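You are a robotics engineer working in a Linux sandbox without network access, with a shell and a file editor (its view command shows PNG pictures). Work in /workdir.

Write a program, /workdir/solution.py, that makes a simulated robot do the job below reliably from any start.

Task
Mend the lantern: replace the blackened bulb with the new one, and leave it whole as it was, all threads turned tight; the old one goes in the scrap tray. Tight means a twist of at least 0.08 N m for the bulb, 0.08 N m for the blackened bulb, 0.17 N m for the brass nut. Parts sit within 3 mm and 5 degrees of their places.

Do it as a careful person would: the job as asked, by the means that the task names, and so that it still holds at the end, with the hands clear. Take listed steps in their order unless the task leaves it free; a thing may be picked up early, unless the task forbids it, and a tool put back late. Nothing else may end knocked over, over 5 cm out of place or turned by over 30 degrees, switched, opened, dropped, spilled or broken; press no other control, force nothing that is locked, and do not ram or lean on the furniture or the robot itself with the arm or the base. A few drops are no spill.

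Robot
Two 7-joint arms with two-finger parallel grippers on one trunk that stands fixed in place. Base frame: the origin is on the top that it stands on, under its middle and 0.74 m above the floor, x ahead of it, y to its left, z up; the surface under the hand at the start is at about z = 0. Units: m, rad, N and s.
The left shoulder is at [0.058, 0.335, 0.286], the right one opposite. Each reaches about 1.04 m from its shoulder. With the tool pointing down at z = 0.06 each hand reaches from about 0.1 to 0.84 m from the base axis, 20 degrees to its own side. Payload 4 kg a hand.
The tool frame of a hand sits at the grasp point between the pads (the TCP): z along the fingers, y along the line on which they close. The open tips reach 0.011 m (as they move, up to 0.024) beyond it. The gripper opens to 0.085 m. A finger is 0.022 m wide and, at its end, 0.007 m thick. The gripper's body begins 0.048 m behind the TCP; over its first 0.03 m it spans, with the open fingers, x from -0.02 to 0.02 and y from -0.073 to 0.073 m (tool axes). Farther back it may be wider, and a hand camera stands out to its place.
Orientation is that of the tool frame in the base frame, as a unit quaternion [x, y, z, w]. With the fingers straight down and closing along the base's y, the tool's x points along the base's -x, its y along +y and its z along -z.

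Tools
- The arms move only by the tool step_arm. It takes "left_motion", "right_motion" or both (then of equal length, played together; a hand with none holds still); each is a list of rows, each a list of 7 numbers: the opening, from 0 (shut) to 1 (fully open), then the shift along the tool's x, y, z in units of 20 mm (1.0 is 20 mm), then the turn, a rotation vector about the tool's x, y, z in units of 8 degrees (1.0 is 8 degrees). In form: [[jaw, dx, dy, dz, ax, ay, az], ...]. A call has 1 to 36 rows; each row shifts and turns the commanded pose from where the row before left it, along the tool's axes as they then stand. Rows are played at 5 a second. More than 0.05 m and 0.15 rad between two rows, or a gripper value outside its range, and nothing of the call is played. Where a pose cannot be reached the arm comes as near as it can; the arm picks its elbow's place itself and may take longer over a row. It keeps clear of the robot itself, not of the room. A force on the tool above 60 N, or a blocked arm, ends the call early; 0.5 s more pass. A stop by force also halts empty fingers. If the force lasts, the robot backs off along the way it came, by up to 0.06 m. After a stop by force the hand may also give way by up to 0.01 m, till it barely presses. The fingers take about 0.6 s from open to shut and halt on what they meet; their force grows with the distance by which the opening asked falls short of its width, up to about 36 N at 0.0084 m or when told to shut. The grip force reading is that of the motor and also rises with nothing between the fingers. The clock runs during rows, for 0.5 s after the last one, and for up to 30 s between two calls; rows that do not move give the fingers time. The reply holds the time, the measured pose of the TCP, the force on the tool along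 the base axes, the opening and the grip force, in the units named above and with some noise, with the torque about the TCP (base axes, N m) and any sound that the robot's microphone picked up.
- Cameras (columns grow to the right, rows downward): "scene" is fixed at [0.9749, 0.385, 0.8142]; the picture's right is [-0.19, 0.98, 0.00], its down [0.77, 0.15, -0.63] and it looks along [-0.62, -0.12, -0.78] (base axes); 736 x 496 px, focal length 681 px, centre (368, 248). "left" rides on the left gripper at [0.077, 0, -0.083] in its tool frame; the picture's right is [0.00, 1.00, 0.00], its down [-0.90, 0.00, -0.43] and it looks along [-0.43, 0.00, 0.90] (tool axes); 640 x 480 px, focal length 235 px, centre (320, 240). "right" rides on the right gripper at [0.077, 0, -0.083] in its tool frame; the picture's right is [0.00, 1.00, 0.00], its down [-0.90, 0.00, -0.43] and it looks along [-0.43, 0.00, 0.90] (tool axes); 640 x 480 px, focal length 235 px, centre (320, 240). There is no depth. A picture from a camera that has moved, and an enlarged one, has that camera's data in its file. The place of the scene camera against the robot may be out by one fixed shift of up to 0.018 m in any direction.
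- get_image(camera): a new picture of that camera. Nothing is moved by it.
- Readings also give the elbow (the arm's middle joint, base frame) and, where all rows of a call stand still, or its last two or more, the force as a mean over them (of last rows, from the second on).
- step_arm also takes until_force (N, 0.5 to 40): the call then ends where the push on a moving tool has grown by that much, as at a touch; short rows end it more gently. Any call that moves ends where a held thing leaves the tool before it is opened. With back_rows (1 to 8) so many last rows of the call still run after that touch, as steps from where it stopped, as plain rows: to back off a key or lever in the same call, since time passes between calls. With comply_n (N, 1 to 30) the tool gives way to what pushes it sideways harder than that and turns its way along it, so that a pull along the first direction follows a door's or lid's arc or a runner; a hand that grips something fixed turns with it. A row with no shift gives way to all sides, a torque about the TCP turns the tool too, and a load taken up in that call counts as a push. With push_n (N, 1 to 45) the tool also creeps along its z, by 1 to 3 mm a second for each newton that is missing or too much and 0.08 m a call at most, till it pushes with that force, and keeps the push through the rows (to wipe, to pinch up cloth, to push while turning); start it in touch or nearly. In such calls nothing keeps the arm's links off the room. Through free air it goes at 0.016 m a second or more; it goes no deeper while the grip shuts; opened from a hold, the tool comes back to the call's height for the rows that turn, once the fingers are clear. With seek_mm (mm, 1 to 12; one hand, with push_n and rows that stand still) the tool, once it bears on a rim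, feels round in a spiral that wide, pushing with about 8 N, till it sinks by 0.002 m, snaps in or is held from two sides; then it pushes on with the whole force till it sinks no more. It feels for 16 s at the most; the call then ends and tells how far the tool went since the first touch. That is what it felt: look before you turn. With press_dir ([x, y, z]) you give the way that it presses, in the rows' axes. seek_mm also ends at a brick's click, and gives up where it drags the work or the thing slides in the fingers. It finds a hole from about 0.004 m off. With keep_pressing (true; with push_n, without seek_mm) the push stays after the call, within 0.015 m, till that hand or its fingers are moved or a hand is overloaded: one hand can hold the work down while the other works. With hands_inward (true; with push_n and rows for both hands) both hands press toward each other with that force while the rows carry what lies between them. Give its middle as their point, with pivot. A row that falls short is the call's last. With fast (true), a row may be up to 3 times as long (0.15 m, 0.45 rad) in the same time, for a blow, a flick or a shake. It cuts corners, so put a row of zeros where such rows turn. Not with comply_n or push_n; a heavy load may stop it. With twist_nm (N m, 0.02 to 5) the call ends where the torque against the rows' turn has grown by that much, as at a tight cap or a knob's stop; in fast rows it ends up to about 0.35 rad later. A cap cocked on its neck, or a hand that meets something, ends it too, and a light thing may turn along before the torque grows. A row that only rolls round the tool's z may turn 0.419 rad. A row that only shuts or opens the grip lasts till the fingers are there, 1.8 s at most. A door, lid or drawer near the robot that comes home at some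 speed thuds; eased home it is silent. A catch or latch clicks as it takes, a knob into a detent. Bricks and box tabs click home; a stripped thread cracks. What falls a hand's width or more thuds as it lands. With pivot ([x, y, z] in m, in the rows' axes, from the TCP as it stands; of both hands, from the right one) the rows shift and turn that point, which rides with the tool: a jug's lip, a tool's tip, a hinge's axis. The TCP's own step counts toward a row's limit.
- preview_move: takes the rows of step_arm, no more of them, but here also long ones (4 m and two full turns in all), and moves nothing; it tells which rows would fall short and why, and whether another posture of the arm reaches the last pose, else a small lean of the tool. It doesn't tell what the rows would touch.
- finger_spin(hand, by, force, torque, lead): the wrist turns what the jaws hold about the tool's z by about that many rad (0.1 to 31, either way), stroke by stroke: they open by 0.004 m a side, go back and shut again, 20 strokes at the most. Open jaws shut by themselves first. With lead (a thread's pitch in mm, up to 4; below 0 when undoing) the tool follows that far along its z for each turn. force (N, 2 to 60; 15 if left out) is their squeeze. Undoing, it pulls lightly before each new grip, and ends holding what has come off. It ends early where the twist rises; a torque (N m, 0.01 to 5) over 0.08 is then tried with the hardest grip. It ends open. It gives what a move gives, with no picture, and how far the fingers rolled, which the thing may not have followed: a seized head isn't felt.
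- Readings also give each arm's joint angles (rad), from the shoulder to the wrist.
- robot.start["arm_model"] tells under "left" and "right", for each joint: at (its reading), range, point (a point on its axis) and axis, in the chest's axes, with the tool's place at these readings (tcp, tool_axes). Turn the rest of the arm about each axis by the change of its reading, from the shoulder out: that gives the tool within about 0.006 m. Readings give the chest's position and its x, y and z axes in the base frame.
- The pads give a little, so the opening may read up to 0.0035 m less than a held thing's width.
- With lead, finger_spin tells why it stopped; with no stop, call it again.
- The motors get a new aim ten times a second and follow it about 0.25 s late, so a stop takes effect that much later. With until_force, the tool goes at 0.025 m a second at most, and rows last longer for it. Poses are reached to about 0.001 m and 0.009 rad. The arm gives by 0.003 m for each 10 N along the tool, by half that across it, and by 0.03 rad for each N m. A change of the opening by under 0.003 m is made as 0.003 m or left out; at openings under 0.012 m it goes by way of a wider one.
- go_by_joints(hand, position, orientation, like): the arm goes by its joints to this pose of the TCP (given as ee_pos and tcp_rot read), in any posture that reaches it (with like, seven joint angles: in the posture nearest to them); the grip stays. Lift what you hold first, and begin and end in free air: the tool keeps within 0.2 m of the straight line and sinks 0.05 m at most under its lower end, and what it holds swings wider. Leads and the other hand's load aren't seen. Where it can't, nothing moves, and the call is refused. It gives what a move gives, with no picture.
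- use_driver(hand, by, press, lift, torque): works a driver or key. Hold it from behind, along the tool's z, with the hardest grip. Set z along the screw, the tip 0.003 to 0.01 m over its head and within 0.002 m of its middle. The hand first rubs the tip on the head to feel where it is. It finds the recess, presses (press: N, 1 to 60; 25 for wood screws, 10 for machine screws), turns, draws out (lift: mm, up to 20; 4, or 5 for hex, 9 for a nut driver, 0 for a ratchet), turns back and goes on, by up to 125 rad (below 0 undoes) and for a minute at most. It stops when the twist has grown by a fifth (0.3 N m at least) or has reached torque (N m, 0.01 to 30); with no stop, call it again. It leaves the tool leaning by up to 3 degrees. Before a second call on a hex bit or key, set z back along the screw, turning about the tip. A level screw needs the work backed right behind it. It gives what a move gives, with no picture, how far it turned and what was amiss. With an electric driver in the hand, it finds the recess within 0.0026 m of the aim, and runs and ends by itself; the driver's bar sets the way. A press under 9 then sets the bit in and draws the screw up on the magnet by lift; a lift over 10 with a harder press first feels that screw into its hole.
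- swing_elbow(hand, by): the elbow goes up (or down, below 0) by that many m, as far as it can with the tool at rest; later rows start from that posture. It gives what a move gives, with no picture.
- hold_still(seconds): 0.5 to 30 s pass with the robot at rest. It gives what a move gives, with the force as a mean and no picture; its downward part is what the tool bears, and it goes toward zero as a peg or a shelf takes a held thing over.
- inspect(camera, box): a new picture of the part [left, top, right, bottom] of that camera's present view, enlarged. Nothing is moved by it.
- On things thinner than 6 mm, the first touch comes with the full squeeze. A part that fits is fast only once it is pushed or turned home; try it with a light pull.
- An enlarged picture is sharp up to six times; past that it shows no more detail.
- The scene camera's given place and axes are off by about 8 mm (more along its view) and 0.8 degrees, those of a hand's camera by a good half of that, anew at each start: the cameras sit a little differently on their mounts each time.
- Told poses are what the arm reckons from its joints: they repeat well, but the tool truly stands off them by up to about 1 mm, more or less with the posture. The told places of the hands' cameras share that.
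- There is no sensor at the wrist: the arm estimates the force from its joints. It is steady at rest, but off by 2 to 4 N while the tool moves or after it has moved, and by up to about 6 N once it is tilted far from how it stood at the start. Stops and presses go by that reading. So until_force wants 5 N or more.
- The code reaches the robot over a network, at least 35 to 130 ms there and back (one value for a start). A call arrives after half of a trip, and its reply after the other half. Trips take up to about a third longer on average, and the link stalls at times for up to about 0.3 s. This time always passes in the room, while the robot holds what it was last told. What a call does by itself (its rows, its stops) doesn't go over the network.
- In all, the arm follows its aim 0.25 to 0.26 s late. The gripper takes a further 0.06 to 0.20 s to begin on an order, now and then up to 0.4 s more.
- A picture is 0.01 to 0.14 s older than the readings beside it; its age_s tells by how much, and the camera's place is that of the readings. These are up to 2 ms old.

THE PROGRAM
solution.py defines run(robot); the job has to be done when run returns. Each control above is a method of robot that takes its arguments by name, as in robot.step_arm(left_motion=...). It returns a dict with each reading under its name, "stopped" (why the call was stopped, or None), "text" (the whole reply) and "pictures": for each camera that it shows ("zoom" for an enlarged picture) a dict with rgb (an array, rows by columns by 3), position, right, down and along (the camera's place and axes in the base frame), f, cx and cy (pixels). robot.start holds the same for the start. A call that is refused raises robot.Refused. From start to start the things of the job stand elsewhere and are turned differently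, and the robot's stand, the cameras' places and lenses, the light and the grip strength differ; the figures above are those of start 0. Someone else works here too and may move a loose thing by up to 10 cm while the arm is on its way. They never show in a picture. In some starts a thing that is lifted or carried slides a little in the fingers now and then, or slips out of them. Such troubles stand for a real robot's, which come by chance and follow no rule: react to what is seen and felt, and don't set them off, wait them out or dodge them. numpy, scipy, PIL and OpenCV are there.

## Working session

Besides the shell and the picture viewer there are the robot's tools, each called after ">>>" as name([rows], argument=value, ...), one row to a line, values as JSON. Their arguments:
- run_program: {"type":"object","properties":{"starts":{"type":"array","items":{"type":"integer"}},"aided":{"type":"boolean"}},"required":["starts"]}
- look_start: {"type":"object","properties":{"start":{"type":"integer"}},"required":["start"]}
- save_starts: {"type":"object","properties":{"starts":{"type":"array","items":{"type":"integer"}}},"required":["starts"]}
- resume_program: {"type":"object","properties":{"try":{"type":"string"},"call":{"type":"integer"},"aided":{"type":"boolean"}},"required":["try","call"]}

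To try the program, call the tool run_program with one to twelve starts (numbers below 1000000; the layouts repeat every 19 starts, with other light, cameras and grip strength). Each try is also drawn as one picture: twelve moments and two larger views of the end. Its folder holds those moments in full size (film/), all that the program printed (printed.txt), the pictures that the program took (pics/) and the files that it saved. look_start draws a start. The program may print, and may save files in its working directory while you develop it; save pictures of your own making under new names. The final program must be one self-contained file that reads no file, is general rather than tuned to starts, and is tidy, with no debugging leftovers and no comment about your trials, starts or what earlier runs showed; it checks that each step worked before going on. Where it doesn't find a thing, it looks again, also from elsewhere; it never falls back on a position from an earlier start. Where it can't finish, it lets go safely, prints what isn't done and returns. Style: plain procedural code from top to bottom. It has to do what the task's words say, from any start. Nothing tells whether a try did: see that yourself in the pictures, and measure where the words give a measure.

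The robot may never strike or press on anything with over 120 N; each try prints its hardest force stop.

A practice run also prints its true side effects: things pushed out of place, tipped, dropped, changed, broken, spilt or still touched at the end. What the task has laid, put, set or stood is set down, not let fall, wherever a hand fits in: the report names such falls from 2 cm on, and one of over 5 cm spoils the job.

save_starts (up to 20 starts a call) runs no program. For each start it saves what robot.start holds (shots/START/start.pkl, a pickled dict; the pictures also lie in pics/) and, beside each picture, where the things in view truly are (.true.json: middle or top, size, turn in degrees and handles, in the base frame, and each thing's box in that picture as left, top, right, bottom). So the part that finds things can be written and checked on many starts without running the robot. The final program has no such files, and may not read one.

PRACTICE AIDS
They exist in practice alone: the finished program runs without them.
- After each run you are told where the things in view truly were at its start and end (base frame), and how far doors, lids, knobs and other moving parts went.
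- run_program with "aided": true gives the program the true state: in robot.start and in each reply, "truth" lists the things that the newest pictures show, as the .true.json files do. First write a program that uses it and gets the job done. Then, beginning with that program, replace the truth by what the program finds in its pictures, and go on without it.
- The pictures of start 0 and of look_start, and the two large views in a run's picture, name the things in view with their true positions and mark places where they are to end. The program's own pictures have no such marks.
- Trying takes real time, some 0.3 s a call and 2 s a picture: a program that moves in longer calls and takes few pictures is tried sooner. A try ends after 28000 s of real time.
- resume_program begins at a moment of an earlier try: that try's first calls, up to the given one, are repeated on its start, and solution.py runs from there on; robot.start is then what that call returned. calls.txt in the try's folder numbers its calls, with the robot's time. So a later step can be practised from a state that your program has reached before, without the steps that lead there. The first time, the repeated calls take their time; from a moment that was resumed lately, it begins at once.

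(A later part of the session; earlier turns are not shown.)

```bash
cd /workdir; cat src/70_parts.py
```

```text
# ---------------------------------------------------------------- the cage and the globe

def grips_on(name, foot, headings, leans=LEANS[:1]):
    """Poses that hold the upright cage or globe with its foot at this place."""
    attitudes = [attitude(heading, lean) for lean in leans for heading in headings]
    return [(foot + COVERS[name]["height"] * UP - COVERS[name]["depth"] * axes[:, 2], axes) for axes in attitudes]


def foot_of(hand, name):
    """Where the foot of the held cage or globe is."""
    place, axes = pose(hand)
    return place + COVERS[name]["depth"] * axes[:, 2] - COVERS[name]["height"] * UP


def reach_over(hand, name, spot, headings, above):
    """Travel to a height over a grip on the cage or the globe on the table, and return that grip."""
    poses = grips_on(name, at_height(spot, 0.0), headings, LEANS)
    return travel_to_any(hand, roomy(hand, poses, COVERS[name]["clear"], [name], [0.01, 0.004, 0.0]), above)


def grip_cover(hand, name):
    cover = COVERS[name]
    room = lattice((*np.negative(cover["foot"]), 0.0), (*cover["foot"], cover["height"])) @ turned([0.0, lean_of(hand), 0.0])
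    grip(hand, cover["shut"], cover["width"], room + cover["depth"] * UP)
    forget_spot(name)


def leave(hand, name):
    """Open the hand, and note that the cage or the globe now stands under it."""
    let_go(hand, COVERS[name]["clear"])
    if over_lantern(hand):
        lantern_stands(name)
    else:
        note_spot(name, foot_of(hand, name))
        state["headings"][name] = facing(hand)
    rise(hand, 0.05)


def lift_off_lantern(hand, name):
    if rise(hand, 0.018, longest=0.003, until_force=15):
        raise Trouble(f"the {name} sticks")
    rise(hand, 0.17 - foot_of(hand, name)[2], longest=0.015)
    lantern_stands(COVERS[name]["under"])


def set_aside(hand, name, lean=None):
    """Lift the held cage or globe off and stand it on the table; where it slips out over the table, it stays."""
    lean = lean_of(hand) if lean is None else lean
    try:
        if over_lantern(hand):
            lift_off_lantern(hand, name)
        spots = parking_spots(hand, ON_TABLE[name][0] + 0.008)
        poses = [each for spot in spots for each in grips_on(name, spot, easy_headings(hand, spot, 4), [lean])]
        travel_to_any(hand, roomy(hand, poses, COVERS[name]["clear"], margins=[0.012]), above=CLEARANCE)
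        feel_down(hand, CLEARANCE + 0.015)
        if foot_of(hand, name)[2] > 0.004:
            # The thing has slid down in the fingers, or the arm's force reading has feigned the touch.
            feel_down(hand, foot_of(hand, name)[2] + 0.015)
    except Slipped:
        if over_lantern(hand):
            leave(hand, name)
            raise
    leave(hand, name)


def lift_cage(hand, turns):
    """Bring the knob to the middle between wide fingers, slide down it, and set the cage aside."""
    let_go(hand, FULL_OPENING)
    poses = grips_on("cage", at_height(state["lantern"], DISH_FLOOR), state["outward"] + np.radians(turns))
    place, axes = travel_to_any(hand, poses, above=0.03)
    close_in(hand, place + 0.008 * UP, axes)
    set_opening(hand, COVERS["cage"]["width"] + 0.005)
    move(hand, place, axes, until_force=8)
    grip_cover(hand, "cage")
    set_aside(hand, "cage")


def take_off_cage():
    hand = state["main"]
    take_turn(hand)
    try:
        lift_cage(hand, (90, 270))
    except Slipped:
        # A cage that has fallen back may lean on its studs, and it leans across its tabs.
        quarter_turn = wrap(facing(hand) - state["outward"] - np.pi)
        lift_cage(hand, (180, 0))
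        state["headings"]["cage"] += quarter_turn


def take_off_globe():
    hand, seat = state["main"], at_height(state["lantern"], DISH_FLOOR)
    let_go(hand, COVERS["globe"]["clear"])
    close_in(hand, *travel_to_any(hand, grips_on("globe", seat, easy_headings(hand, seat, 4)), above=0.05))
    grip_cover(hand, "globe")
    state["headings"]["seated globe"] = facing(hand)
    set_aside(hand, "globe")


def sight_globe(hand, guess):
    """The middle of the standing globe's shoulder; only from straight above is its outline a full circle."""
    view = look_from_above(hand, guess, 0.16, 0.08)
    fits = [fit_circle(view, each, GLOBE_RADIUS, lambda colours: -brightness(colours), 0.003) for each in globes_in(view, guess, 0.04)]
    for middle, radius, seen in sorted(fits, key=lambda fit: -fit[2])[:1]:
        if gap(middle, guess) > 0.008 or (seen > 0.5 and abs(radius - GLOBE_RADIUS) < 0.0015):
            note_spot("globe", middle)
            return middle
    raise Slipped("the globe is not where it should be")


def put_back_globe():
    """Stand the globe over the bulb, turned as it was wherever the wrist allows."""
    hand, seat, headings = state["main"], at_height(state["lantern"], DISH_FLOOR), state["headings"]
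    if state["stage"] == "globe":
        take_off_globe()
    clear_dish()
    let_go(hand, COVERS["globe"]["clear"])
    top = find(hand, "the globe", at_height(state["spots"]["globe"], GLOBE_SHOULDER), globes_in, sight_globe)
    turn = headings["globe"] - headings["seated globe"]
    place, axes = reach_over(hand, "globe", top, np.add(easy_headings(hand, seat, 12), turn), 0.05)
    view = look(hand, top, 0.06)
    if not any(gap(seen, top) < 0.007 for level in (top, at_height(top, 0.002)) for seen in globes_in(view, level, 0.04)):
        raise Slipped("the globe has been moved")
    close_in(hand, place, axes)
    grip_cover(hand, "globe")
    headings["seated globe"] = facing(hand) - turn
    poses = grips_on("globe", seat, [headings["seated globe"], *easy_headings(hand, seat, 4)], [lean_of(hand)])
    try:
        lift_off_table(hand)
        lower_into(hand, *travel_to_any(hand, poses, above=0.115), 0.006, 0.002)
    except Slipped as slip:
        (set_aside if isinstance(slip, Misfit) else leave)(hand, "globe")
        raise
    leave(hand, "globe")


def note_tabs(tabs):
    """Note the heading, next to the last one, from which the fingers close along the cage's tabs."""
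    state["headings"]["cage"] += wrap(2 * (tabs + np.pi / 2 - state["headings"]["cage"])) / 2


def cages_in(view, middle, reach):
    for place, tabs in filter(None, [cage_in(view, middle, reach)]):
        note_tabs(tabs)
        yield place


def sight_cage(hand, guess):
    """The middle of the standing cage's foot, from the holes that show on both sides of the hand."""
    for _ in range(2):
        reach_over(hand, "cage", guess, state["headings"]["cage"] + np.array([0.0, np.pi]), 0.038)
        view = look(hand, guess, 0.105)
        found = cage_in(view, guess, 0.02)
        if not found:
            break
        holes = tab_holes_in(view, *found)
        guess, tabs = (at_height(np.mean(holes, axis=0), guess[2]), heading_of(holes[1] - holes[0])) if holes else found
        note_tabs(tabs)
        note_spot("cage", guess)
        if holes and np.mean(holes, axis=0)[2] < 0.007:
            return guess
    raise Slipped("the cage is not where it should be")


def find_fallen_cage(hand, spot):
    """Foot and axes of the cage that leans or lies about this spot, from a row of views."""
    for _ in range(3):
        across = unit(heading_of(spot - shoulder(hand)) + np.pi / 2)
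        views = [look_from_above(hand, spot + aside * across, 0.3) for aside in (-0.15, -0.05, 0.05, 0.15)]
        foot, axes, misfit = fallen_cage_in(views, spot, 0.2, state["lantern"])
        spot = foot + 0.06 * axes[:, 2]
        if misfit < 0.0004:
            note_spot("cage", spot)
            return foot, axes
    raise Trouble("the cage is not to be seen")


def stand_up_cage(hand, spot):
    """Take the fallen cage by its knob and stand it on free table."""
    foot, axes = find_fallen_cage(hand, spot)
    cover = COVERS["cage"]
    knob, toward, tilt = foot + cover["height"] * axes[:, 2], heading_of(axes[:, 2]), np.arccos(axes[2, 2])
    attitudes = [turned(roll * axes[:, 2]) @ attitude(toward + np.pi * (side < 0), side * lean)
                 for lean in min(tilt, np.radians(45)) - np.radians([0, 15, 30, 45])
                 for roll in np.radians([0, 20, -20, 40, -40]) for side in (1, -1)]
    poses = roomy(hand, [(knob - cover["depth"] * each[:, 2], each) for each in attitudes], cover["clear"], ["cage"])
    place, tool = travel_to_any(hand, poses, above=0.05)
    close_in(hand, place, tool)
    grip(hand, cover["shut"], cover["width"], (foot + cage_wires() @ axes.T - place) @ tool)
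    forget_spot("cage")
    set_aside(hand, "cage", np.arctan2(axes[:, 2] @ tool[:, 0], -axes[:, 2] @ tool[:, 2]))


def cage_in_hand(hand):
    """Where the middle of the held cage's foot is in the tool's frame, and how its tabs are turned there."""
    place, axes = pose(hand)
    guess = foot_of(hand, "cage") + TAB_THICKNESS / 2 * UP
    view = look(hand, guess, 0.095)
    found = cage_in(view, guess, 0.015)
    holes = found and tab_holes_in(view, *found)
    if not holes or np.mean(holes, axis=0)[2] < guess[2] - 0.0035:
        raise Misfit("the cage has slid or swung in the fingers")
    twist = wrap(2 * (heading_of(holes[1] - holes[0]) - heading_of(axes[:, 1]))) / 2
    return axes.T @ (np.mean(holes, axis=0) - place), twist


def seat_cage(hand):
    """Lower the held cage onto its studs. It may turn in the fingers on the way, so after a miss it is measured anew over the table."""
    seat = at_height(state["lantern"], DISH_FLOOR + TAB_THICKNESS / 2)
    lift_off_table(hand)
    over_table = pose(hand)[0] + 0.01 * UP, pose(hand)[1]
    for tries_left in (2, 1, 0):
        foot, twist = cage_in_hand(hand)
        attitudes = [attitude(state["outward"] + turn - twist, lean_of(hand)) for turn in (np.pi / 2, -np.pi / 2)]
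        try:
            return lower_into(hand, *travel_to_any(hand, [(seat - axes @ foot, axes) for axes in attitudes], above=0.125), 0.012, 0.0014)
        except Misfit:
            if not tries_left:
                raise
        lift_off_lantern(hand, "cage")
        travel(hand, *over_table)


def put_back_cage():
    hand = state["main"]
    if state["stage"] == "cage":
        take_off_cage()
    clear_dish()
    let_go(hand, COVERS["cage"]["clear"])
    spot = at_height(state["spots"]["cage"], TAB_THICKNESS / 2)
    try:
        spot = find(hand, "the cage", spot, cages_in, sight_cage)
    except Trouble:
        stand_up_cage(hand, spot)
        raise Slipped("the cage did not stand upright")
    close_in(hand, *reach_over(hand, "cage", spot, state["headings"]["cage"] + np.array([0.0, np.pi]), 0.03))
    grip_cover(hand, "cage")
    try:
        seat_cage(hand)
    except Slipped as slip:
        (set_aside if isinstance(slip, Misfit) else leave)(hand, "cage")
        raise
    leave(hand, "cage")


# ---------------------------------------------------------------- the bulbs

def grip_upright_bulb(hand):
    grip(hand, BULB_GRIP, 2 * BULB_RADIUS, lattice((-0.015, -0.015, 0.0), (0.015, 0.015, BULB_HOLD)))


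def spin_bulb(hand, foot, way, outcome, **options):
    """Turn the bulb in the socket, in (way 1) or out (way -1), till the wrist tells of this outcome; the height of its foot.

    The strokes stay about the middle of the wrist's range, so that the arm keeps its posture.
    """
    place = at_height(state["lantern"], foot + BULB_HOLD)
    axes = attitude(heading_of(shoulder(hand) - place) + way * BULB_STROKE / 2)
    let_go(hand, BULB_CLEAR + 0.004)
    close_in(hand, *travel_to_any(hand, [(place, axes)], above=0.04))
    for _ in range(24):
        grip_upright_bulb(hand)
        if outcome in command("finger_spin", hand=hand, by=way * BULB_STROKE, lead=way * 1000 * BULB_PITCH, **options)["text"]:
            return foot
        foot = np.clip(foot - way * BULB_PITCH * BULB_STROKE / (2 * np.pi), BULB_SEATED, BULB_LOOSE)
        let_go(hand, BULB_CLEAR + 0.004)
        move(hand, at_height(place, foot + BULB_HOLD), axes)
    raise Trouble("a bulb turns without end in the socket")


def unscrew_old_bulb(hand):
    spin_bulb(hand, BULB_SEATED, -1, "still held")
    grip_upright_bulb(hand)
    if rise(hand, 0.025, longest=0.004, until_force=12):
        raise Trouble("the blackened bulb sticks in the socket")
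    lantern_stands("socket")


def find_tray(hand):
    for z in (0.2, 0.3, 0.3):
        view = look_from_above(hand, state["tray"].mean(0), z)
        tray = tray_in(view, state["tray"].mean(0), 0.3)
        if tray is not None:
            note_tray(tray)
            return view
    raise Trouble("the tray is not to be seen")


def tray_poses(hand):
    """Poses that hold the bulb aslant with its foot on the tray's floor, those with most room about the wrist first."""
    poses = []
    for heading in np.radians(np.arange(0, 360, 15)):
        foot = at_height(state["tray"].mean(0) - 0.04 * unit(heading), TRAY_FLOOR + 0.004)
        poses += [(foot - BULB_HOLD * axes[:, 2], axes) for axes in (attitude(heading, TRAY_LEAN), attitude(heading + np.pi, -TRAY_LEAN))]
    heights, points = height_map(0.06, ["tray"]), hand_points(BULB_CLEAR)
    return sorted(roomy(hand, poses, BULB_CLEAR), key=lambda each: -round(headroom(heights, hand, points[points[:, 2] < -0.08], *each), 2))


def lay_in_tray(hand):
    find_tray(hand)
    place, _ = travel_to_any(hand, tray_poses(hand), above=0.03)
    move(hand, place, longest=0.003, until_force=6)
    let_go(hand, BULB_CLEAR)
    rise(hand, 0.06)


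def scrap_old_bulb():
    hand = state["main"]
    unscrew_old_bulb(hand)
    try:
        lay_in_tray(hand)
    except Slipped:
        let_go(hand, BULB_CLEAR)
        if over_lantern(hand):
            lantern_stands("bulb")
            raise
    if not holds_bulb(find_tray(hand), state["tray"]):
        raise Trouble("the blackened bulb is not in the tray")


def sight_bulb(hand, guess):
    """The middle of the lying bulb's glass, measured from straight above; the heading of its tip is noted."""
    found = bulb_in(look_from_above(hand, guess, 0.13, 0.075), guess)
    if not found:
        raise Slipped("the new bulb is not where it should be")
    glass, state["headings"]["bulb"] = found
    note_spot("bulb", glass)
    return glass


def bulb_grips(hand, glass, heading, slants, rolls):
    """Free poses that take the lying bulb by its glass; a slant is a side for the camera and a lean toward the tip."""
    points, poses = np.vstack([hand_points(BULB_CLEAR), hand_points(2 * BULB_RADIUS)]), []
    for roll in np.radians(rolls):
        for side, lean in slants:
            axes = turned(roll * unit(heading)) @ attitude(heading + np.pi * (side < 0), side * np.radians(lean))
            place = glass - 0.003 * unit(heading) - (tip_reach(2 * BULB_RADIUS) - 0.008) * axes[:, 2]
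            lift = max(0.0, 0.003 - (place + points @ axes.T)[:, 2].min()) / -axes[2, 2]
            if lift < 0.005 and arm_spans(hand, place, axes):
                poses.append((place - lift * axes[:, 2], axes))
    return roomy(hand, poses, BULB_CLEAR, ["bulb"])


def handy_grips(hand, glass, heading):
    """Grips from which the bulb can be stood in the socket with the hand clear of the dish."""
    return bulb_grips(hand, glass, heading, [(-1, 30), (1, 45), (1, 35)], [0, 10, -10])


def pick_new_bulb(hand):
    """Take hold of the lying bulb; where its foot is in the tool's frame, and the way to its tip."""
    let_go(hand, BULB_CLEAR)
    glass = find(hand, "the new bulb", at_height(state["spots"].get("bulb", pose(hand)[0]), BULB_RADIUS), bulbs_in, sight_bulb)
    heading = state["headings"]["bulb"]
    try:
        place, axes = travel_to_any(hand, handy_grips(hand, glass, heading), above=0.04)
    except NoWay:
        slants = [(side, lean) for lean in (0, 15, -15, 30, -30, 45, -45) for side in (1, -1)]
        place, axes = travel_to_any(hand, bulb_grips(hand, glass, heading, slants, [0, 12, -12, 24, -24]), above=0.04)
    if not white_things_in(look(hand, glass, 0.06), glass, 0.012):
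        raise Slipped("the new bulb has been moved")
    close_in(hand, place, axes)
    place, axes = pose(hand)
    foot = axes.T @ (glass - (BULB_LENGTH - BULB_GLASS / 2) * unit(heading) - place) * [1, 0, 1]
    way = axes.T @ unit(heading) * [1, 0, 1]
    ball = lattice((-0.012,) * 3, (0.012,) * 3)
    grip(hand, BULB_GRIP, 2 * BULB_RADIUS, np.vstack([ball + foot + s * way for s in (0.012, 0.04, 0.067)]))
    forget_spot("bulb")
    return foot, way


def lay_new_bulb(hand, lying, way):
    """Lay the held bulb on the table as it lay in this pose, but where it is easy to take; if it hangs, its foot trails."""
    poses = []
    for spot in parking_spots(hand, 0.06)[:4]:
        for heading in heading_of(spot - shoulder(hand)) + np.radians([45, -45, 0, 90, -90]):
            if any(strain(hand, *each) < 1 for each in handy_grips(hand, at_height(spot, BULB_RADIUS), heading)):
                poses.append((at_height(spot, lying[0][2]), turned((heading - heading_of(lying[1] @ way)) * UP) @ lying[1]))
    place, axes = travel_to_any(hand, roomy(hand, poses, BULB_CLEAR), above=CLEARANCE + 0.01)
    hanging = feel_down(hand, CLEARANCE + 0.025) - place[2]
    if hanging > 0.005:
        move(hand, place + hanging * axes @ way, longest=0.002, until_force=25)
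    let_go(hand, BULB_CLEAR)
    note_spot("bulb", pose(hand)[0])
    rise(hand, 0.05)


def stand_new_bulb(hand):
    """Take the new bulb up, turn it upright and stand it in the socket."""
    seat = at_height(state["lantern"], BULB_LOOSE)
    foot, way = pick_new_bulb(hand)
    lying, width, lean = pose(hand), reading(hand, "gripper_width"), np.arctan2(way[0], -way[2])
    poses = [(seat - axes @ foot, axes) for axes in (attitude(heading, lean) for heading in easy_headings(hand, seat, 18))]
    try:
        lift_off_table(hand)
        if abs(lean) > np.radians(65):
            raise Misfit("the new bulb has to be laid where it is easier to take")
        place, axes = travel_to_any(hand, roomy(hand, poses, BULB_CLEAR, ["lantern"]), above=0.045)
        if reading(hand, "gripper_width") < width - 0.001:
            raise Misfit("the new bulb has slid in the fingers")
        lower_into(hand, place, axes, SOCKET_TOP - BULB_LOOSE, 0.002)
    except Misfit:
        lay_new_bulb(hand, lying, way)
        raise
    except Slipped:
        if not over_lantern(hand):
            raise
    let_go(hand, BULB_CLEAR)
    rise(hand, 0.07)
    lantern_stands("bulb")


def fit_new_bulb():
    hand = state["main"]
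    stand_new_bulb(hand)
    try:
        foot = spin_bulb(hand, BULB_LOOSE, 1, "torque asked for", torque=0.25)
    except Slipped:
        lantern_stands("socket")
        raise
    let_go(hand, BULB_CLEAR + 0.004)
    rise(hand, 0.05)
    if foot > BULB_SEATED + 0.006:
        raise Trouble("the new bulb jams above its seat")
```

```bash
cd /workdir; cat src/00_sizes.py src/10_motion.py
```

```text
"""Mend the lantern: nuts, cage and globe off, bulb exchanged, everything back and tight."""
import cv2
import numpy as np
from scipy import ndimage
from scipy.optimize import least_squares
from scipy.spatial.transform import Rotation

UP = np.array([0.0, 0.0, 1.0])
FULL_OPENING = 0.085
ROW_SHIFT, ROW_TURN = 0.02, np.radians(8)
UPPER_ARM, FOREARM, WRIST_TO_TOOL = 0.421, 0.314, 0.31
MAP_CELL, MAP_REACH, CLEARANCE = 0.004, 1.4, 0.035

# Sizes of the parts, and their heights over the table in the whole lantern.
DISH_RADIUS, DISH_TOP, DISH_FLOOR = 0.121, 0.068, 0.056
STUD_RADIUS, STUD_TOP = 0.066, 0.0665
NUT_RADIUS, NUT_TOP, NUT_THREAD, NUT_PITCH = 0.01237, 0.075, 0.0062, 0.001
TAB_THICKNESS, TAB_HOLE = 0.003, 0.0035
GLOBE_RADIUS, GLOBE_SHOULDER = 0.029, 0.076
BULB_RADIUS, BULB_LENGTH, BULB_GLASS, BULB_PITCH = 0.0165, 0.079, 0.053, 0.0036
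GLASS_ALONG, GLASS_RADII = [-0.0265, -0.0183, 0.013, 0.0165, 0.0195, 0.0265], [0.0125, 0.0165, 0.0165, 0.0153, 0.013, 0.0045]
BULB_SEATED, BULB_LOOSE, SOCKET_TOP = 0.058, 0.070, 0.086
TRAY_TOP, TRAY_FLOOR, BLOCK_TOP = 0.03, 0.004, 0.026
LEAFLET_LENGTH, LEAFLET_DEPTH, LEAFLET_RUN, LEAFLET_TOP = 0.42, 0.215, 0.153, 0.27

# The middle of the lantern as (radius, top) steps, by its topmost part; and a part on the table as (radius, top).
STAGES = {"socket": [(0.021, SOCKET_TOP)], "bulb": [(0.025, BULB_LOOSE + BULB_LENGTH)], "globe": [(GLOBE_RADIUS, 0.15)],
          "cage": [(0.045, 0.15), (0.03, 0.165), (0.013, 0.184)]}
ON_TABLE = {"bulb": (0.05, 2 * BULB_RADIUS), "globe": (0.045, 0.094), "cage": (0.08, 0.128)}

# How nuts and bulbs are held: the tool's lean, its distance from the part, and the jaws' openings.
NUT_LEAN, NUT_DEPTH, NUT_SWEEP = np.radians(15), 0.019, np.radians([10, 17, 42])
NUT_CLEAR, NUT_ROLL, NUT_GRIP, NUT_SQUEEZE = 0.032, 0.028, 0.018, 0.014
BULB_HOLD, BULB_CLEAR, BULB_GRIP, BULB_STROKE, TRAY_LEAN = 0.071, 0.046, 0.026, 2.2, np.radians(48)

# The two covers: the height and the width at which each is gripped, how far that lies beyond the tool's point,
# the openings that clear and hold it, half the size of its foot, and what it covers.
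COVERS = {"cage": dict(height=0.1195, width=0.0215, depth=0.0175, clear=0.05, shut=0.012, foot=(0.045, 0.078), under="globe"),
          "globe": dict(height=0.064, width=0.058, depth=0.008, clear=0.08, shut=0.052, foot=(0.027, 0.027), under="bulb")}

# The leans that take the hand nearer to its shoulder or farther from it than it gets upright.
LEANS = np.radians([0, 18, -18])
HAND_CAMERA = np.array([0.077, 0.0, -0.083])

state = {}


class Trouble(Exception):
    """A step did not work."""


class NoWay(Trouble):
    """The hand gets to none of the poses that would do."""


class Slipped(Trouble):
    """The fingers do not hold what they should."""


class Misfit(Slipped):
    """What the fingers hold does not go into its place."""


# ---------------------------------------------------------------- geometry

def unit(angle):
    return np.array([np.cos(angle), np.sin(angle), 0.0])


def heading_of(vector):
    return np.arctan2(vector[1], vector[0])


def wrap(angle):
    return (angle + np.pi) % (2 * np.pi) - np.pi


def at_height(point, z):
    return np.array([point[0], point[1], z])


def gap(a, b):
    return np.hypot(a[..., 0] - b[..., 0], a[..., 1] - b[..., 1])


def turned(vector):
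    return Rotation.from_rotvec(vector).as_matrix()


def turn_of(matrix):
    return Rotation.from_matrix(matrix).as_rotvec()


def attitude(heading, lean=0.0):
    """Fingers down, the camera away from heading, the wrist leaning toward it."""
    return turned(heading * UP) @ np.diag([-1.0, 1.0, -1.0]) @ turned([0.0, lean, 0.0])


def heading_and_swing(axes):
    pivot = np.cross(-UP, axes[:, 2])
    sine = np.linalg.norm(pivot)
    swing = pivot / max(sine, 1e-9) * np.arctan2(sine, -axes[2, 2])
    return heading_of((turned(-swing) @ axes)[:, 1]) - np.pi / 2, swing


def circle(middle, radius, count=24):
    return np.array([middle + radius * unit(2 * np.pi * i / count) for i in range(count)])


def lattice(low, high):
    sides = [np.linspace(a, b, 2 + int((b - a) / 0.012)) for a, b in zip(low, high)]
    return np.stack(np.meshgrid(*sides), -1).reshape(-1, 3)


def disc(radius, cell, size=None):
    steps = np.arange(-round((size or radius) / cell), round((size or radius) / cell) + 1) * cell
    return (np.hypot(*np.meshgrid(steps, steps)) <= radius).astype(np.float32)


# ---------------------------------------------------------------- moving

def command(control, **arguments):
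    reply = getattr(state["robot"], control)(**arguments)
    state["now"].update(reply)
    return reply


def reading(hand, name):
    return np.array(state["now"][f"{hand}_{name}"])


def pose(hand):
    return reading(hand, "ee_pos"), Rotation.from_quat(reading(hand, "tcp_rot")).as_matrix()


def facing(hand):
    return heading_and_swing(pose(hand)[1])[0]


def lean_of(hand):
    """Which of the usual leans the hand has."""
    return LEANS[np.argmin(np.abs(LEANS - np.arcsin(pose(hand)[1][2, 0])))]


def shoulder(hand):
    points = state["robot"].start["arm_model"][hand]["point"]
    return at_height(points[0], points[1][2]) + state["now"]["chest position"]


def rows_along(start, path, longest, widest=0.147):
    """Rows through (place, axes, opening) points, in whole steps of 0.1 mm and 1 mrad."""
    place, axes = start
    rows = []
    for goal, goal_axes, opening in path:
        count = max(np.linalg.norm(goal - place) / longest, np.linalg.norm(turn_of(axes.T @ goal_axes)) / widest)
        for left in range(max(1, int(np.ceil(count))), 0, -1):
            shift = np.round(axes.T @ (goal - place) / left, 4)
            turn = np.round(turn_of(axes.T @ goal_axes) / left, 3)
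            place, axes = place + axes @ shift, axes @ turned(turn)
            rows.append([float(x) for x in (opening / FULL_OPENING, *shift / ROW_SHIFT, *turn / ROW_TURN)])
    return rows


def follow(hand, path, start=None, longest=0.04, **options):
    """Play a path; true if it ended at the touch or twist that was asked for."""
    rows = rows_along(start or pose(hand), path, longest)
    state["opening"][hand] = path[-1][2]
    for first in range(0, len(rows), 36):
        reply = command("step_arm", **{f"{hand}_motion": rows[first:first + 36]}, **options)
        why = reply["stopped"] or ""
        if "left the tool" in why:
            raise Slipped(f"the {hand} hand lost what it held")
        if "out of reach" in reply["text"]:
            raise Trouble(f"the {hand} hand fell short of its path")
        if "asked" in why:
            return True
        if why:
            raise Trouble(why)
    return False


def move(hand, place, axes=None, opening=None, **options):
    axes = pose(hand)[1] if axes is None else axes
    return follow(hand, [(place, axes, state["opening"][hand] if opening is None else opening)], **options)


def rise(hand, by, **options):
    return move(hand, pose(hand)[0] + by * UP, **options)


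def set_opening(hand, opening):
    move(hand, *pose(hand), opening)
    return float(reading(hand, "gripper_width"))


def in_reach(hand, poses):
    rows = rows_along(pose(hand), [(*each, state["opening"][hand]) for each in poses], longest=9, widest=9)
    return "every row is in reach" in state["robot"].preview_move(**{f"{hand}_motion": rows})["text"]


def elbow_and_wrist(hand, place, axes):
    """Where these joints lie for a pose of the tool, with the elbow up."""
    wrist = place - WRIST_TO_TOOL * axes[:, 2]
    span = np.linalg.norm(wrist - shoulder(hand))
    out = (wrist - shoulder(hand)) / span
    up = (UP - out[2] * out) / np.sqrt(1 - out[2] ** 2)
    cosine = min(1.0, (UPPER_ARM ** 2 + span ** 2 - FOREARM ** 2) / (2 * UPPER_ARM * span))
    return shoulder(hand) + UPPER_ARM * (cosine * out + np.sqrt(1 - cosine ** 2) * up), wrist


def arm_spans(hand, place, axes):
    """Whether the wrist of this pose lies at a workable distance from the shoulder."""
    return 0.238 < np.linalg.norm(elbow_and_wrist(hand, place, axes)[1] - shoulder(hand)) < 0.728


def strain(hand, place, axes):
    """Over 1 where this pose needs the arm folded or stretched far, or the wrist nearly straight, bent or twisted far."""
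    elbow, wrist = elbow_and_wrist(hand, place, axes)
    span, aside = np.linalg.norm(wrist - shoulder(hand)), unit(heading_of(wrist - shoulder(hand)) + np.pi / 2)
    forearm = (wrist - elbow) / np.linalg.norm(wrist - elbow)
    hinge = np.cross(forearm, axes[:, 2]) / np.linalg.norm(np.cross(forearm, axes[:, 2]))
    bend, roll, twist = np.arccos(np.clip([forearm @ axes[:, 2], hinge @ aside, -hinge @ axes[:, 1]], -1, 1))
    return max(span / 0.69, 0.26 / span, abs(bend - 1.1) / 0.85, roll / 1.8, twist / 1.8)


def easy_headings(hand, place, count):
    """Headings all round, those that twist the wrist least at this place first."""
    turns = sorted((wrap(2 * np.pi * i / count) for i in range(count)), key=abs)
    return [heading_of(shoulder(hand) - place) + turn for turn in turns]


def upright_poses(hand, place):
    return [(place, attitude(heading)) for heading in easy_headings(hand, place, 4)]


def within_reach(hand, place):
    """The nearest place at the same height that the hand reaches with its fingers down."""
    away, up = at_height(place - shoulder(hand), 0.0), place[2] + WRIST_TO_TOOL - shoulder(hand)[2]
    distance = np.linalg.norm(away)
    return place + away * (np.clip(distance, 0.19, np.sqrt(0.71 ** 2 - up ** 2)) / distance - 1)


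def straighten(hand):
    """Bring the arm back into its plain posture, high over the table."""
    place, axes = pose(hand)
    way_up = [(place + 0.06 * UP, axes), (within_reach(hand, at_height(place, 0.36)), axes)]
    if place[2] < 0.3:
        if not in_reach(hand, way_up):
            return
        follow(hand, [(*each, state["opening"][hand]) for each in way_up])
    bearing, sense = heading_of(state.get("lantern", place) - shoulder(hand)), 1 if hand == "right" else -1
    for distance in (0.42, 0.55, 0.3):
        for turn in (0.0, 1.5, -1.5):
            try:
                command("go_by_joints", hand=hand, like=[sense * bearing, 0.3, 0.0, 1.6, 0.0, 1.2, sense * turn],
                        position=list(at_height(shoulder(hand) + distance * unit(bearing), 0.36)),
                        orientation=list(Rotation.from_matrix(attitude(bearing + np.pi + turn)).as_quat()))
                return
            except state["robot"].Refused:
                continue


def keep_elbow_up(hand):
    if reading(hand, "elbow")[2] < elbow_and_wrist(hand, *pose(hand))[0][2] - 0.03:
        command("swing_elbow", hand=hand, by=0.3)


def mind_posture(hand):
    """Keep the elbow up, and the shoulder and the wrist from staying turned over."""
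    keep_elbow_up(hand)
    joints = reading(hand, "joint angles")
    if abs(joints[2]) > 1.5 or abs(joints[4]) > 2.2 or joints[5] < 0:
        straighten(hand)


# ---------------------------------------------------------------- keeping clear

def tip_reach(opening):
    return np.sqrt(0.0572 ** 2 - (opening / 2 - 0.0057) ** 2) - 0.0335


def hand_points(opening):
    """Points that fill the fingers, their links, the camera and the wrist, in the tool's frame."""
    tip, pad = tip_reach(opening), opening / 2
    half = np.vstack([lattice(*box) for box in (
        ((-0.011, pad, tip - 0.01), (0.011, pad + 0.008, tip)),
        ((-0.011, pad, tip - 0.044), (0.011, pad + 0.013, tip - 0.01)),
        ((-0.0135, 0, -0.04), (0.0135, pad + 0.031, tip - 0.044)),
        ((-0.0195, 0, -0.09), (0.0195, 0.06 + 0.155 * opening, -0.04)),
        ((-0.053, 0, -0.122), (0.098, 0.015, -0.084)),
        ((-0.0375, 0, -0.14), (0.0375, 0.0375, -0.103)),
        ((-0.05, 0, -0.36), (0.075, 0.05, -0.138)))])
    return np.vstack([half, half * [1, -1, 1]])


def map_cells(points):
    return np.round((np.asarray(points)[:, :2] + MAP_REACH) / MAP_CELL).astype(np.int32)


def height_map(margin, without=()):
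    """How high things stand over each cell of the table, each widened by the margin."""
    heights = np.zeros((round(2 * MAP_REACH / MAP_CELL),) * 2, np.float32)
    slabs = [slab for name, thing in state["things"].items() if name not in without for slab in thing]
    for outline, top in sorted(slabs, key=lambda slab: slab[1]):
        cv2.fillConvexPoly(heights, cv2.convexHull(map_cells(outline)), float(top))
    return cv2.dilate(heights, disc(margin, MAP_CELL).astype(np.uint8))


def headroom(heights, hand, points, place, axes):
    """How far these points of the hand stay over everything, and the forearm too, wherever the elbow swings."""
    elbow, wrist = elbow_and_wrist(hand, place, axes)
    out = (wrist - shoulder(hand)) / np.linalg.norm(wrist - shoulder(hand))
    forearms = np.vstack([np.linspace(wrist, wrist + turned(swing * out) @ (elbow - wrist), 12) for swing in (-0.8, 0.0, 0.8)])
    spots = np.vstack([place + points @ axes.T, *(forearms[:, None] + circle(-0.055 * UP, 0.06, 6))])
    columns, rows = map_cells(spots).T
    return (spots[:, 2] - heights[rows, columns]).min()


def crossings(hand, start, goal):
    """Ways from one pose to another, in an arc about the shoulder: the wrist unwinding first, then round the other way."""
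    (first, swing), (last, goal_swing) = heading_and_swing(start[1]), heading_and_swing(goal[1])
    (bearing, goal_bearing), ranges = zip(*((heading_of(p - shoulder(hand)), gap(p, shoulder(hand))) for p, _ in (start, goal)))
    sweep = wrap(goal_bearing - bearing)
    roll = reading(hand, "joint angles")[6] * (1 if hand == "right" else -1)
    best = wrap(last - goal_bearing - np.pi) - roll - wrap(first - bearing - np.pi - roll) + sweep
    for spin in (best, best - np.copysign(2 * np.pi, best)):
        count = max(gap(start[0], goal[0]) / 0.035, abs(spin) / 0.28, np.linalg.norm(goal_swing - swing) / 0.14)
        yield [(at_height(shoulder(hand) + np.interp(s, (0, 1), ranges) * unit(bearing + s * sweep), np.interp(s, (0, 1), (start[0][2], goal[0][2]))),
                turned(swing + s * (goal_swing - swing)) @ attitude(first + s * spin))
               for s in np.linspace(0, 1, 2 + min(int(count), 28))]


def try_travel(hand, place, axes, then=()):
    """Go up, over everything and down to a pose, if that and the poses after it are in reach."""
    heights = height_map(0.012)
    points = np.vstack([hand_points(state["opening"][hand]), *state["load"][hand]])
    for way in crossings(hand, pose(hand), (place, axes)):
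        least = ndimage.maximum_filter1d([p[2] + CLEARANCE - headroom(heights, hand, points, p, a) for p, a in way], 3)
        least = np.minimum(np.maximum.accumulate(least), np.maximum.accumulate(least[::-1])[::-1])
        way = [(at_height(p, max(p[2], z)), a) for (p, a), z in zip(way, least)]
        if least.max() < 0.5 and in_reach(hand, [*way, (place, axes), *then]):
            if way[0][0][2] > pose(hand)[0][2] + 0.002:
                move(hand, *way[0])
            follow(hand, [(*each, state["opening"][hand]) for each in way[1:]])
            if way[-1][0][2] > place[2] + 0.002:
                move(hand, place, axes)
            return True
    return False


def travel_to_any(hand, poses, above=0.0):
    """Travel to a height above the first of these poses that can be reached, and return that pose."""
    poses = sorted((each for each in poses if arm_spans(hand, *each)), key=lambda each: round(max(1.0, strain(hand, *each)), 2))
    for ready in (mind_posture, straighten) if poses else ():
        ready(hand)
        for place, axes in poses[:40]:
            if try_travel(hand, place + above * UP, axes, [(place, axes)]):
                return place, axes
    raise NoWay(f"the {hand} hand finds no clear way")


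def travel(hand, place, axes, above=0.0):
    travel_to_any(hand, [(place, axes)], above)
```

```bash
cd /workdir; cat src/50_common.py src/90_run.py; cat dev/devlog.py; cat dev/probe.sh
```

```text
# ---------------------------------------------------------------- holding and placing

def grip(hand, opening, width, load):
    """Shut on a thing of this width; load is the room it takes up, in the tool's frame."""
    if not -0.004 < set_opening(hand, opening) - width < 0.007:
        raise Slipped(f"the {hand} hand missed its grip")
    state["load"][hand] = [load]


def let_go(hand, opening):
    state["load"][hand] = []
    set_opening(hand, opening)


def close_in(hand, place, axes):
    """Bring the open fingers down round a thing."""
    move(hand, at_height(place, pose(hand)[0][2]), axes)
    if move(hand, place, axes, until_force=8) and pose(hand)[0][2] > place[2] + 0.003:
        rise(hand, 0.03)
        raise Slipped(f"the {hand} hand came down on something")


def lift_off_table(hand):
    """Lift the held thing a little, and draw it out from under the dish's rim."""
    rise(hand, 0.028, longest=0.004)
    place, axes = pose(hand)
    under = DISH_RADIUS + 0.008 - gap(place + state["load"][hand][0] @ axes.T, state["lantern"]).min()
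    if under > 0:
        move(hand, place + under * unit(heading_of(place - state["lantern"])), longest=0.01)


def feel_down(hand, depth):
    """Sink gently till something is touched; the tool's height there."""
    if not rise(hand, -depth, longest=0.002, until_force=6):
        raise Misfit(f"the {hand} hand felt nothing under it")
    return pose(hand)[0][2]


def move_exactly(hand, place, axes):
    for _ in range(3):
        if gap(pose(hand)[0], place) > 0.0003:
            move(hand, place, axes)


def lower_into(hand, place, axes, rim, spacing):
    """Lower the held thing, which may have slid down in the fingers, into its seat; while it lands on the rim, try round about.

    The search goes widest along the pads, for that is the way in which a thing swings between them.
    """
    def land(offset):
        over = min(landings, default=place[2] + 0.008) + rim + 0.003
        rise(hand, over - pose(hand)[0][2], longest=0.005)
        move_exactly(hand, at_height(place + offset, over), axes)
        return feel_down(hand, over - place[2] + 0.012)

    if move(hand, place + (rim + 0.011) * UP, axes, until_force=8):
        raise Misfit("a part catches on the way to its seat")
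    across = unit(heading_of(axes[:, 1]))
    steps = sorted(((a + b % 2 / 2, 0.87 * b) for a in range(-5, 5) for b in range(-2, 3)), key=lambda s: np.hypot(s[0], 2 * s[1]))
    offsets = [spacing * (a * np.cross(across, UP) + b * across) for a, b in steps[:13]]
    landings = []
    for offset in offsets:
        landings.append(land(offset))
        if landings[-1] < place[2] - 0.005:
            raise Misfit("a part has swung in the fingers")
        if min(landings) < place[2] + 0.45 * rim or np.ptp(landings) > 0.6 * rim:
            if landings[-1] < min(landings) + 0.3 * rim or land(offsets[np.argmin(landings)]) < min(landings) + 0.3 * rim:
                return
    raise Misfit("a part does not go into its seat")


def with_retries(step, *arguments):
    """Do a step, and begin it anew each time that a grip fails."""
    for _ in range(8):
        try:
            return step(*arguments)
        except Slipped as slip:
            print(f"Trying again: {slip}.")
            command("hold_still", seconds=1.0)
    raise Trouble("a grip fails again and again")


def roomy(hand, poses, opening, without=(), margins=(0.02, 0.01, 0.004, 0.0)):
    """Those poses at which the hand touches nothing, the ones with most room first."""
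    poses, points, found = list(poses), hand_points(opening), []
    for margin in margins:
        heights = height_map(margin, without)
        clear = [headroom(heights, hand, points, *each) > 0.002 for each in poses]
        found += [each for each, ok in zip(poses, clear) if ok]
        poses = [each for each, ok in zip(poses, clear) if not ok]
    return found


def look_from_above(hand, middle, z, reach=None):
    """Look with the camera as nearly straight over middle as the arm gets, and the tool at the height z."""
    attitudes = [attitude(heading, lean) for lean in LEANS[:2] for heading in easy_headings(hand, middle, 12)]
    poses = [(at_height(middle - axes @ HAND_CAMERA, z), axes) for axes in attitudes]
    try:
        travel_to_any(hand, roomy(hand, poses, state["opening"][hand], margins=[0.012]))
    except NoWay:
        travel_to_any(hand, roomy(hand, upright_poses(hand, within_reach(hand, at_height(middle, z))), state["opening"][hand]))
    return look(hand, None if reach is None else middle, reach)


def places_to_try(hand, spot, guesses_in):
    """Where a thing was last, and then wherever something like it shows in wider looks."""
    yield spot
    ahead = unit(heading_of(spot - shoulder(hand)))
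    for out, z, reach in ((0.05, 0.28, 0.14), (-0.04, 0.24, 0.14), (0.09, 0.34, 0.3)):
        yield from guesses_in(look_from_above(hand, spot + out * ahead, z, reach + 0.07), spot, reach)


def find(hand, name, spot, guesses_in, sight):
    """Where a loose thing is, as sighted from close over it."""
    for guess in places_to_try(hand, spot, guesses_in):
        try:
            for _ in range(3):
                before, guess = guess, sight(hand, guess)
                if gap(guess, before) < 0.008:
                    return guess
        except (NoWay, Slipped):
            continue
    raise Trouble(f"{name} is not to be seen")


def near_robot(points):
    """Which points lie by an arm's stand or under the hand that waits."""
    stands = np.minimum(gap(points, shoulder("left")), gap(points, shoulder("right")))
    return (stands < 0.06) | (gap(points, waiting_place(state["helper"])) < 0.1)


def parking_spots(hand, radius):
    """Places with this much bare table round them and out of the way of the work, the best first."""
    grid, bare = state["table"]
    columns, rows = map_cells(grid.reshape(-1, 3)).T
    free = bare & ~near_robot(grid) & (height_map(0.008)[rows, columns] == 0).reshape(bare.shape)
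    room, away = ndimage.distance_transform_edt(free) * MAP_CELL - radius, gap(grid, shoulder(hand))
    score = 1 + 5 * np.minimum(room, 0.035) + np.minimum(gap(grid, state["lantern"]), 0.28) - 0.5 * away
    for spot in state["spots"].values():
        score += np.minimum(gap(grid, spot), 0.2)
    return peaks(score * (room > 0) * (away > 0.3) * (away < 0.67), grid, 0, 0.04, 8)


def waiting_place(hand):
    """High up and drawn in, on the side where the hand began."""
    bearing = heading_of(state["robot"].start[f"{hand}_ee_pos"] - shoulder(hand))
    return at_height(shoulder(hand) + 0.32 * unit(bearing), 0.38)


def withdraw(hand):
    travel_to_any(hand, upright_poses(hand, waiting_place(hand)))


def step_aside(hand):
    """Stretch the arm out low along the table, so that the other hand can work close by its shoulder."""
    turn = np.radians(-20 if hand == "right" else 20)
    bearings = [state["outward"] + each for each in (turn, 2 * turn, 0.0)]
    travel_to_any(hand, [(at_height(shoulder(hand) + 0.62 * unit(each), 0.22), attitude(each + np.pi)) for each in bearings])


def take_turn(hand):
    """Make this hand the one that works at the lantern."""
    if state["working"] != hand:
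        (withdraw if hand == state["main"] else step_aside)(state["working"])
        state["working"] = hand


def lantern_stands(stage):
    state["stage"] = stage
    state["things"]["lantern"] = [(circle(state["lantern"], radius), top) for radius, top in STAGES[stage]]


def over_lantern(hand):
    return gap(pose(hand)[0], state["lantern"]) < 0.06


# ---------------------------------------------------------------- getting to know the table

def find_lantern():
    """Choose the hand that does most of the work and bring it over the lantern."""
    for hand in ("left", "right"):
        try_travel(hand, within_reach(hand, at_height(pose(hand)[0], 0.36)), pose(hand)[1])
    for _ in range(2):
        withdraw("left")
        withdraw("right")
        scene = mounted(command("get_image", camera="scene")["pictures"]["scene"], np.zeros(6))
        for guess in dishes_in([scene, look("left"), look("right")], np.array([0.3, 0.0, 0.0]), 0.8):
            hand, other = sorted(("left", "right"), key=lambda each: gap(shoulder(each), guess))
            state.update(main=hand, working=hand, helper=other)
            withdraw(other)
            for turn in np.radians([150, 90, 210, 270]):
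                axes = attitude(heading_of(guess - shoulder(hand)) + turn)
                if not try_travel(hand, within_reach(hand, at_height(guess, 0.35)), axes):
                    continue
                guess = (dishes_in([look(hand)], guess, 0.35) or [guess])[0]
                middle = at_height(guess, NUT_TOP)
                tops = [top for top, _ in nuts_in(look(hand, middle, 0.12), middle, 0.1)]
                if len(tops) == 2 and abs(gap(*tops) - 2 * STUD_RADIUS) < 0.012:
                    return note_lantern(tops)
    raise Trouble("the lantern is not to be seen")


def note_lantern(tops):
    state["tops"] = sorted(tops, key=np.linalg.norm)
    state["lantern"] = at_height(np.mean(tops, axis=0), 0.0)
    state["outward"] = heading_of(state["tops"][1] - state["tops"][0])
    state["things"]["dish"] = [(circle(state["lantern"], DISH_RADIUS + 0.001), DISH_TOP),
                               (circle(state["lantern"], 0.088), NUT_TOP)]
    lantern_stands("cage")


def calibrate(hand):
    """Sight both nuts from several sides and heights to learn how the hand's camera sits."""
    middle, sightings = at_height(state["lantern"], NUT_TOP), []
    for z, turn in ((0.34, 90), (0.24, 90), (0.24, 180), (0.24, 270), (0.34, 270), (0.28, 225), (0.28, 135), (0.3, 45)):
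        if len(sightings) < 9 and try_travel(hand, within_reach(hand, at_height(middle, z)), attitude(state["outward"] + np.radians(turn))):
            view = look(hand, middle, 0.1)
            for index, top in enumerate(state["tops"]):
                sightings += [(view, index, project(view, seen)) for seen, _ in nuts_in(view, top, 0.025)[:1]]
    if len(sightings) >= 6:
        state["mount"][hand], tops, misfit = solve_mount(sightings, state["tops"])
        if misfit < 0.0006:
            return tops
    raise Trouble(f"the {hand} camera does not see the nuts well enough")


def survey():
    """Map the bare table and what stands on it, looking from more places until tray and new bulb are found."""
    hand, lantern, outward = state["main"], state["lantern"], state["outward"]
    views = []
    for out, aside, turn in ((0, 0, 270), (0, 0, 90), (0.33, 0, 90), (0.33, 0, 270), (0.2, -0.15, 180), (0.45, 0.1, 180)):
        place = within_reach(hand, at_height(lantern + out * unit(outward) + aside * unit(outward + np.pi / 2), 0.35))
        if try_travel(hand, place, attitude(outward + np.radians(turn))):
            views.append(look(hand))
        if len(views) >= 3 and note_table(views):
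            return
    raise Trouble("the tray or the new bulb is not to be seen")


def note_table(views):
    """Note what these pictures show of the table; true if the tray and the new bulb are among it."""
    lantern = state["lantern"]
    grid = level_grid(lantern, 0.7, 0.0, MAP_CELL)
    bare = np.any([bare_table_in(view, grid) for view in views], axis=0)
    labels, _ = ndimage.label(~bare)
    state["table"] = grid, bare | (np.bincount(labels.ravel())[labels] * MAP_CELL ** 2 < 0.0004)
    state["things"]["leaflet"] = leaflet_in(views, lantern)
    state["things"]["wood"] = [(patch, BLOCK_TOP) for view in views for patch in wooden_things_in(view, lantern, 0.55)]
    trays = [tray for tray in (tray_in(view, lantern, 0.6) for view in views) if tray is not None]
    whites = [spot for view in views[::-1] for spot in bulbs_in(view, lantern, 0.55)]
    if trays and whites:
        note_tray(trays[-1])
        note_spot("bulb", whites[0])
    return bool(trays and whites)


def note_tray(corners):
    state["tray"] = corners
    state["things"]["tray"] = [(corners[[i - 1, i]], TRAY_TOP) for i in range(4)]


def note_spot(name, spot):
    radius, top = ON_TABLE[name]
    state["spots"][name] = at_height(spot, 0.0)
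    state["things"][name] = [(circle(spot, radius), top)]


def forget_spot(name):
    state["spots"].pop(name, None)
    state["things"].pop(name, None)


def on_open_table(spot):
    """Whether there is table about this spot, and neither the leaflet nor the robot on it."""
    grid, bare = state["table"]
    column, row = map_cells([spot])[0]
    covered = height_map(0.01, ["dish", "wood", "tray", *state["spots"]])[row, column] > 0
    return bare[gap(grid, spot) < 0.07].mean() > 0.1 and not covered and not near_robot(spot)


def bulbs_in(view, middle, reach):
    return filter(on_open_table, white_things_in(view, middle, reach))


def prepare():
    find_lantern()
    note_lantern(calibrate(state["main"]))
    survey()
    state["nuts"] = [plan_nut(top) for top in state["tops"]]


# ---------------------------------------------------------------- the job

def stand_clear():
    """Set down whatever is still held, and take the hands away."""
    hand = state["working"]
    try:
        if state["load"][hand]:
            rise(hand, -pose(hand)[0][2], until_force=6)
        let_go(hand, min(FULL_OPENING, float(reading(hand, "gripper_width")) + 0.012))
        take_turn(state["main"])
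        withdraw(state["main"])
    except (Trouble, state["robot"].Refused) as trouble:
        print(f"The hands may not be clear: {trouble}.")


def run(robot):
    hands = ("left", "right")
    state.update(robot=robot, now=dict(robot.start), things={}, spots={}, headings={}, main="left", working="left",
                 load={hand: [] for hand in hands}, opening={hand: FULL_OPENING for hand in hands},
                 mount={hand: np.zeros(6) for hand in hands})
    to_do = [("finding the parts", prepare),
             ("taking off the near nut", take_off_nut, 0),
             ("taking off the far nut", take_off_nut, 1),
             ("taking off the cage", take_off_cage),
             ("taking off the globe", take_off_globe),
             ("laying the blackened bulb in the tray", scrap_old_bulb),
             ("screwing the new bulb tight", fit_new_bulb),
             ("putting back the globe", put_back_globe),
             ("putting back the cage", put_back_cage),
             ("screwing the far nut tight", put_back_nut, 1),
             ("screwing the near nut tight", put_back_nut, 0)]
    try:
        while to_do:
            with_retries(*to_do[0][1:])
            del to_do[0]
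        print("The lantern is mended.")
    except (Trouble, robot.Refused) as trouble:
        print(f"Stopped: {trouble}. Not done: {', '.join(step[0] for step in to_do)}.")
    stand_clear()


# ---- development log
import inspect as _inspect, pickle as _pickle, traceback as _tb
np.set_printoptions(precision=4, suppress=True, linewidth=220)
LOG = open("log.txt", "w")
def log(*a): print(*a, file=LOG, flush=True)
def truth(name): return [t for t in state["now"].get("truth", []) if t["name"] == name and "centre" in t]
_command = command
_seen = {}
def _who(): return "<".join([f.function for f in _inspect.stack()[2:8] if f.function not in ("follow", "move", "rise", "run", "job", "<module>", "wrapped", "with_retries")][:3])
def swivel(h):
    p, R = pose(h); w = p - 0.31 * R[:, 2] - shoulder(h); w /= np.linalg.norm(w)
    side = np.cross(UP, w); side /= np.linalg.norm(side); e = reading(h, "elbow") - shoulder(h)
    return np.degrees(np.arctan2(e @ side, e @ np.cross(w, side)))
def command(control, **arguments):
    reply = _command(control, **arguments)
    state["calls"] = state.get("calls", 0) + 1
    if control in ("inspect", "get_image"):
        s = "%d pic" % state["calls"]; p, R = pose(state.get("last", "left"))
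    else:
        hands = [h for h in ("left", "right") if h + "_motion" in arguments or arguments.get("hand") == h] or [state.get("last", "left")]
        h = state["last"] = hands[0]
        p, R = pose(h); y, sw = heading_and_swing(R)
        s = "%d %s %s t%.0f %s y%.0f l%.0f F%s M%.2f w%.1f/%.0f" % (state["calls"], _who()[:50], h[0], reply["clock"], " ".join("%.1f" % x for x in p * 1000), np.degrees(wrap(y)), np.degrees(np.linalg.norm(sw)), np.round(reply[h + "_force"]).astype(int), reply[h + "_moment"][2], reply[h + "_gripper_width"] * 1000, reply[h + "_finger_force"])
        s += " e%.0f" % swivel(h)
        if control != "step_arm" or _who().startswith("try_travel"): s += " q%s" % reading(h, "joint angles").round(1)
        ex = [l for l in reply["text"].split("\n") if not l.startswith(("left_", "right_", "chest", "clock", "left joints", "right joints"))]
        if ex: s += " !" + "|".join(ex).replace("; the commanded pose now lies on the row's line, as far along as the tool got", "").replace("the force on the tool changed by as much as was asked", "force").replace("; the commanded pose is now the measured one", "").replace("stopped in ", "")
    count = {}
    for t in reply.get("truth", []):
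        if "centre" not in t: continue
        k = t["name"].split()[-1] if t["name"] != "blackened bulb" else "old"
        if k == "nut": k += str(count.setdefault(k, 0)); count["nut"] += 1
        v = (t["centre"], t["yaw"], t["tilt"])
        if k in _seen and _seen[k] != v:
            c = np.array(t["centre"]); s += " {%s %s y%d t%d" % (k, (c * 1000).round().astype(int), t["yaw"], t["tilt"])
            if np.linalg.norm(c - p) < 0.1: s += " hand%s" % (R.T @ (c - p) * 1000).round(1)
            s += "}"
        _seen[k] = v
    log(s)
    return reply
def in_reach(hand, poses):
    rows = rows_along(pose(hand), [(*each, state["opening"][hand]) for each in poses], longest=9, widest=9)
    text = state["robot"].preview_move(**{f"{hand}_motion": rows})["text"]; r = "every row is in reach" in text
    state["calls"] = state.get("calls", 0) + 1
    if not r: log("%d no reach" % state["calls"], _who(), poses[-1][0], "y%.0f" % np.degrees(heading_and_swing(poses[-1][1])[0]), "top %.3f" % max(p[0][2] for p in poses), "n%d" % len(rows), reading(hand, "joint angles").round(1), text.replace("\n", "|")[:300])
    return r
def _short(x):
    if isinstance(x, (list, tuple)): return "(" + ", ".join(_short(e) for e in x) + ")"
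    if isinstance(x, (float, np.floating)): return "%.5f" % x
    return str(x).replace("\n", "")
def _wrap(name):
    f = globals()[name]
    def wrapped(*a, **k):
        try: r = f(*a, **k)
        except Trouble as e:
            log("  RAISE", name, repr(e)); raise
        log("  =", name, _short(r)[:200]); return r
    globals()[name] = wrapped
def _step(name):
    f = globals()[name]
    def wrapped(*a, **k):
        log("## %s at call %d t%.0f" % (name, state.get("calls", 0), state["now"]["clock"]))
        keep = {k: v for k, v in state.items() if k not in ("robot", "now")}
        keep["start"] = {k: v for k, v in state["robot"].start.items() if k != "truth"}
        _pickle.dump(keep, open("state_%03d_%s.pkl" % (state.get("calls", 0), name), "wb"))
        try: return f(*a, **k)
        except Trouble as e:
            log("  RAISE", name, repr(e), [x.name for x in _tb.extract_tb(e.__traceback__)][-4:]); raise
    globals()[name] = wrapped
for _n in "solve_mount see_nut measure_nut lifts_off spin_bulb find sight_globe sight_cage sight_bulb cage_in_hand pick_new_bulb fallen_cage_in tab_holes_in".split():
    if _n in globals(): _wrap(_n)
for _n in "prepare take_off_nut put_back_nut take_off_cage take_off_globe scrap_old_bulb fit_new_bulb put_back_globe put_back_cage".split():
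    if _n in globals(): _step(_n)
#!/bin/sh
# probe.sh file.py: solution.py = sources + logger + file (which redefines run or job)
cd /workdir; cat src/*.py dev/devlog.py dev/probe_head.py $1 > solution.py; python3 -c "import solution"
```

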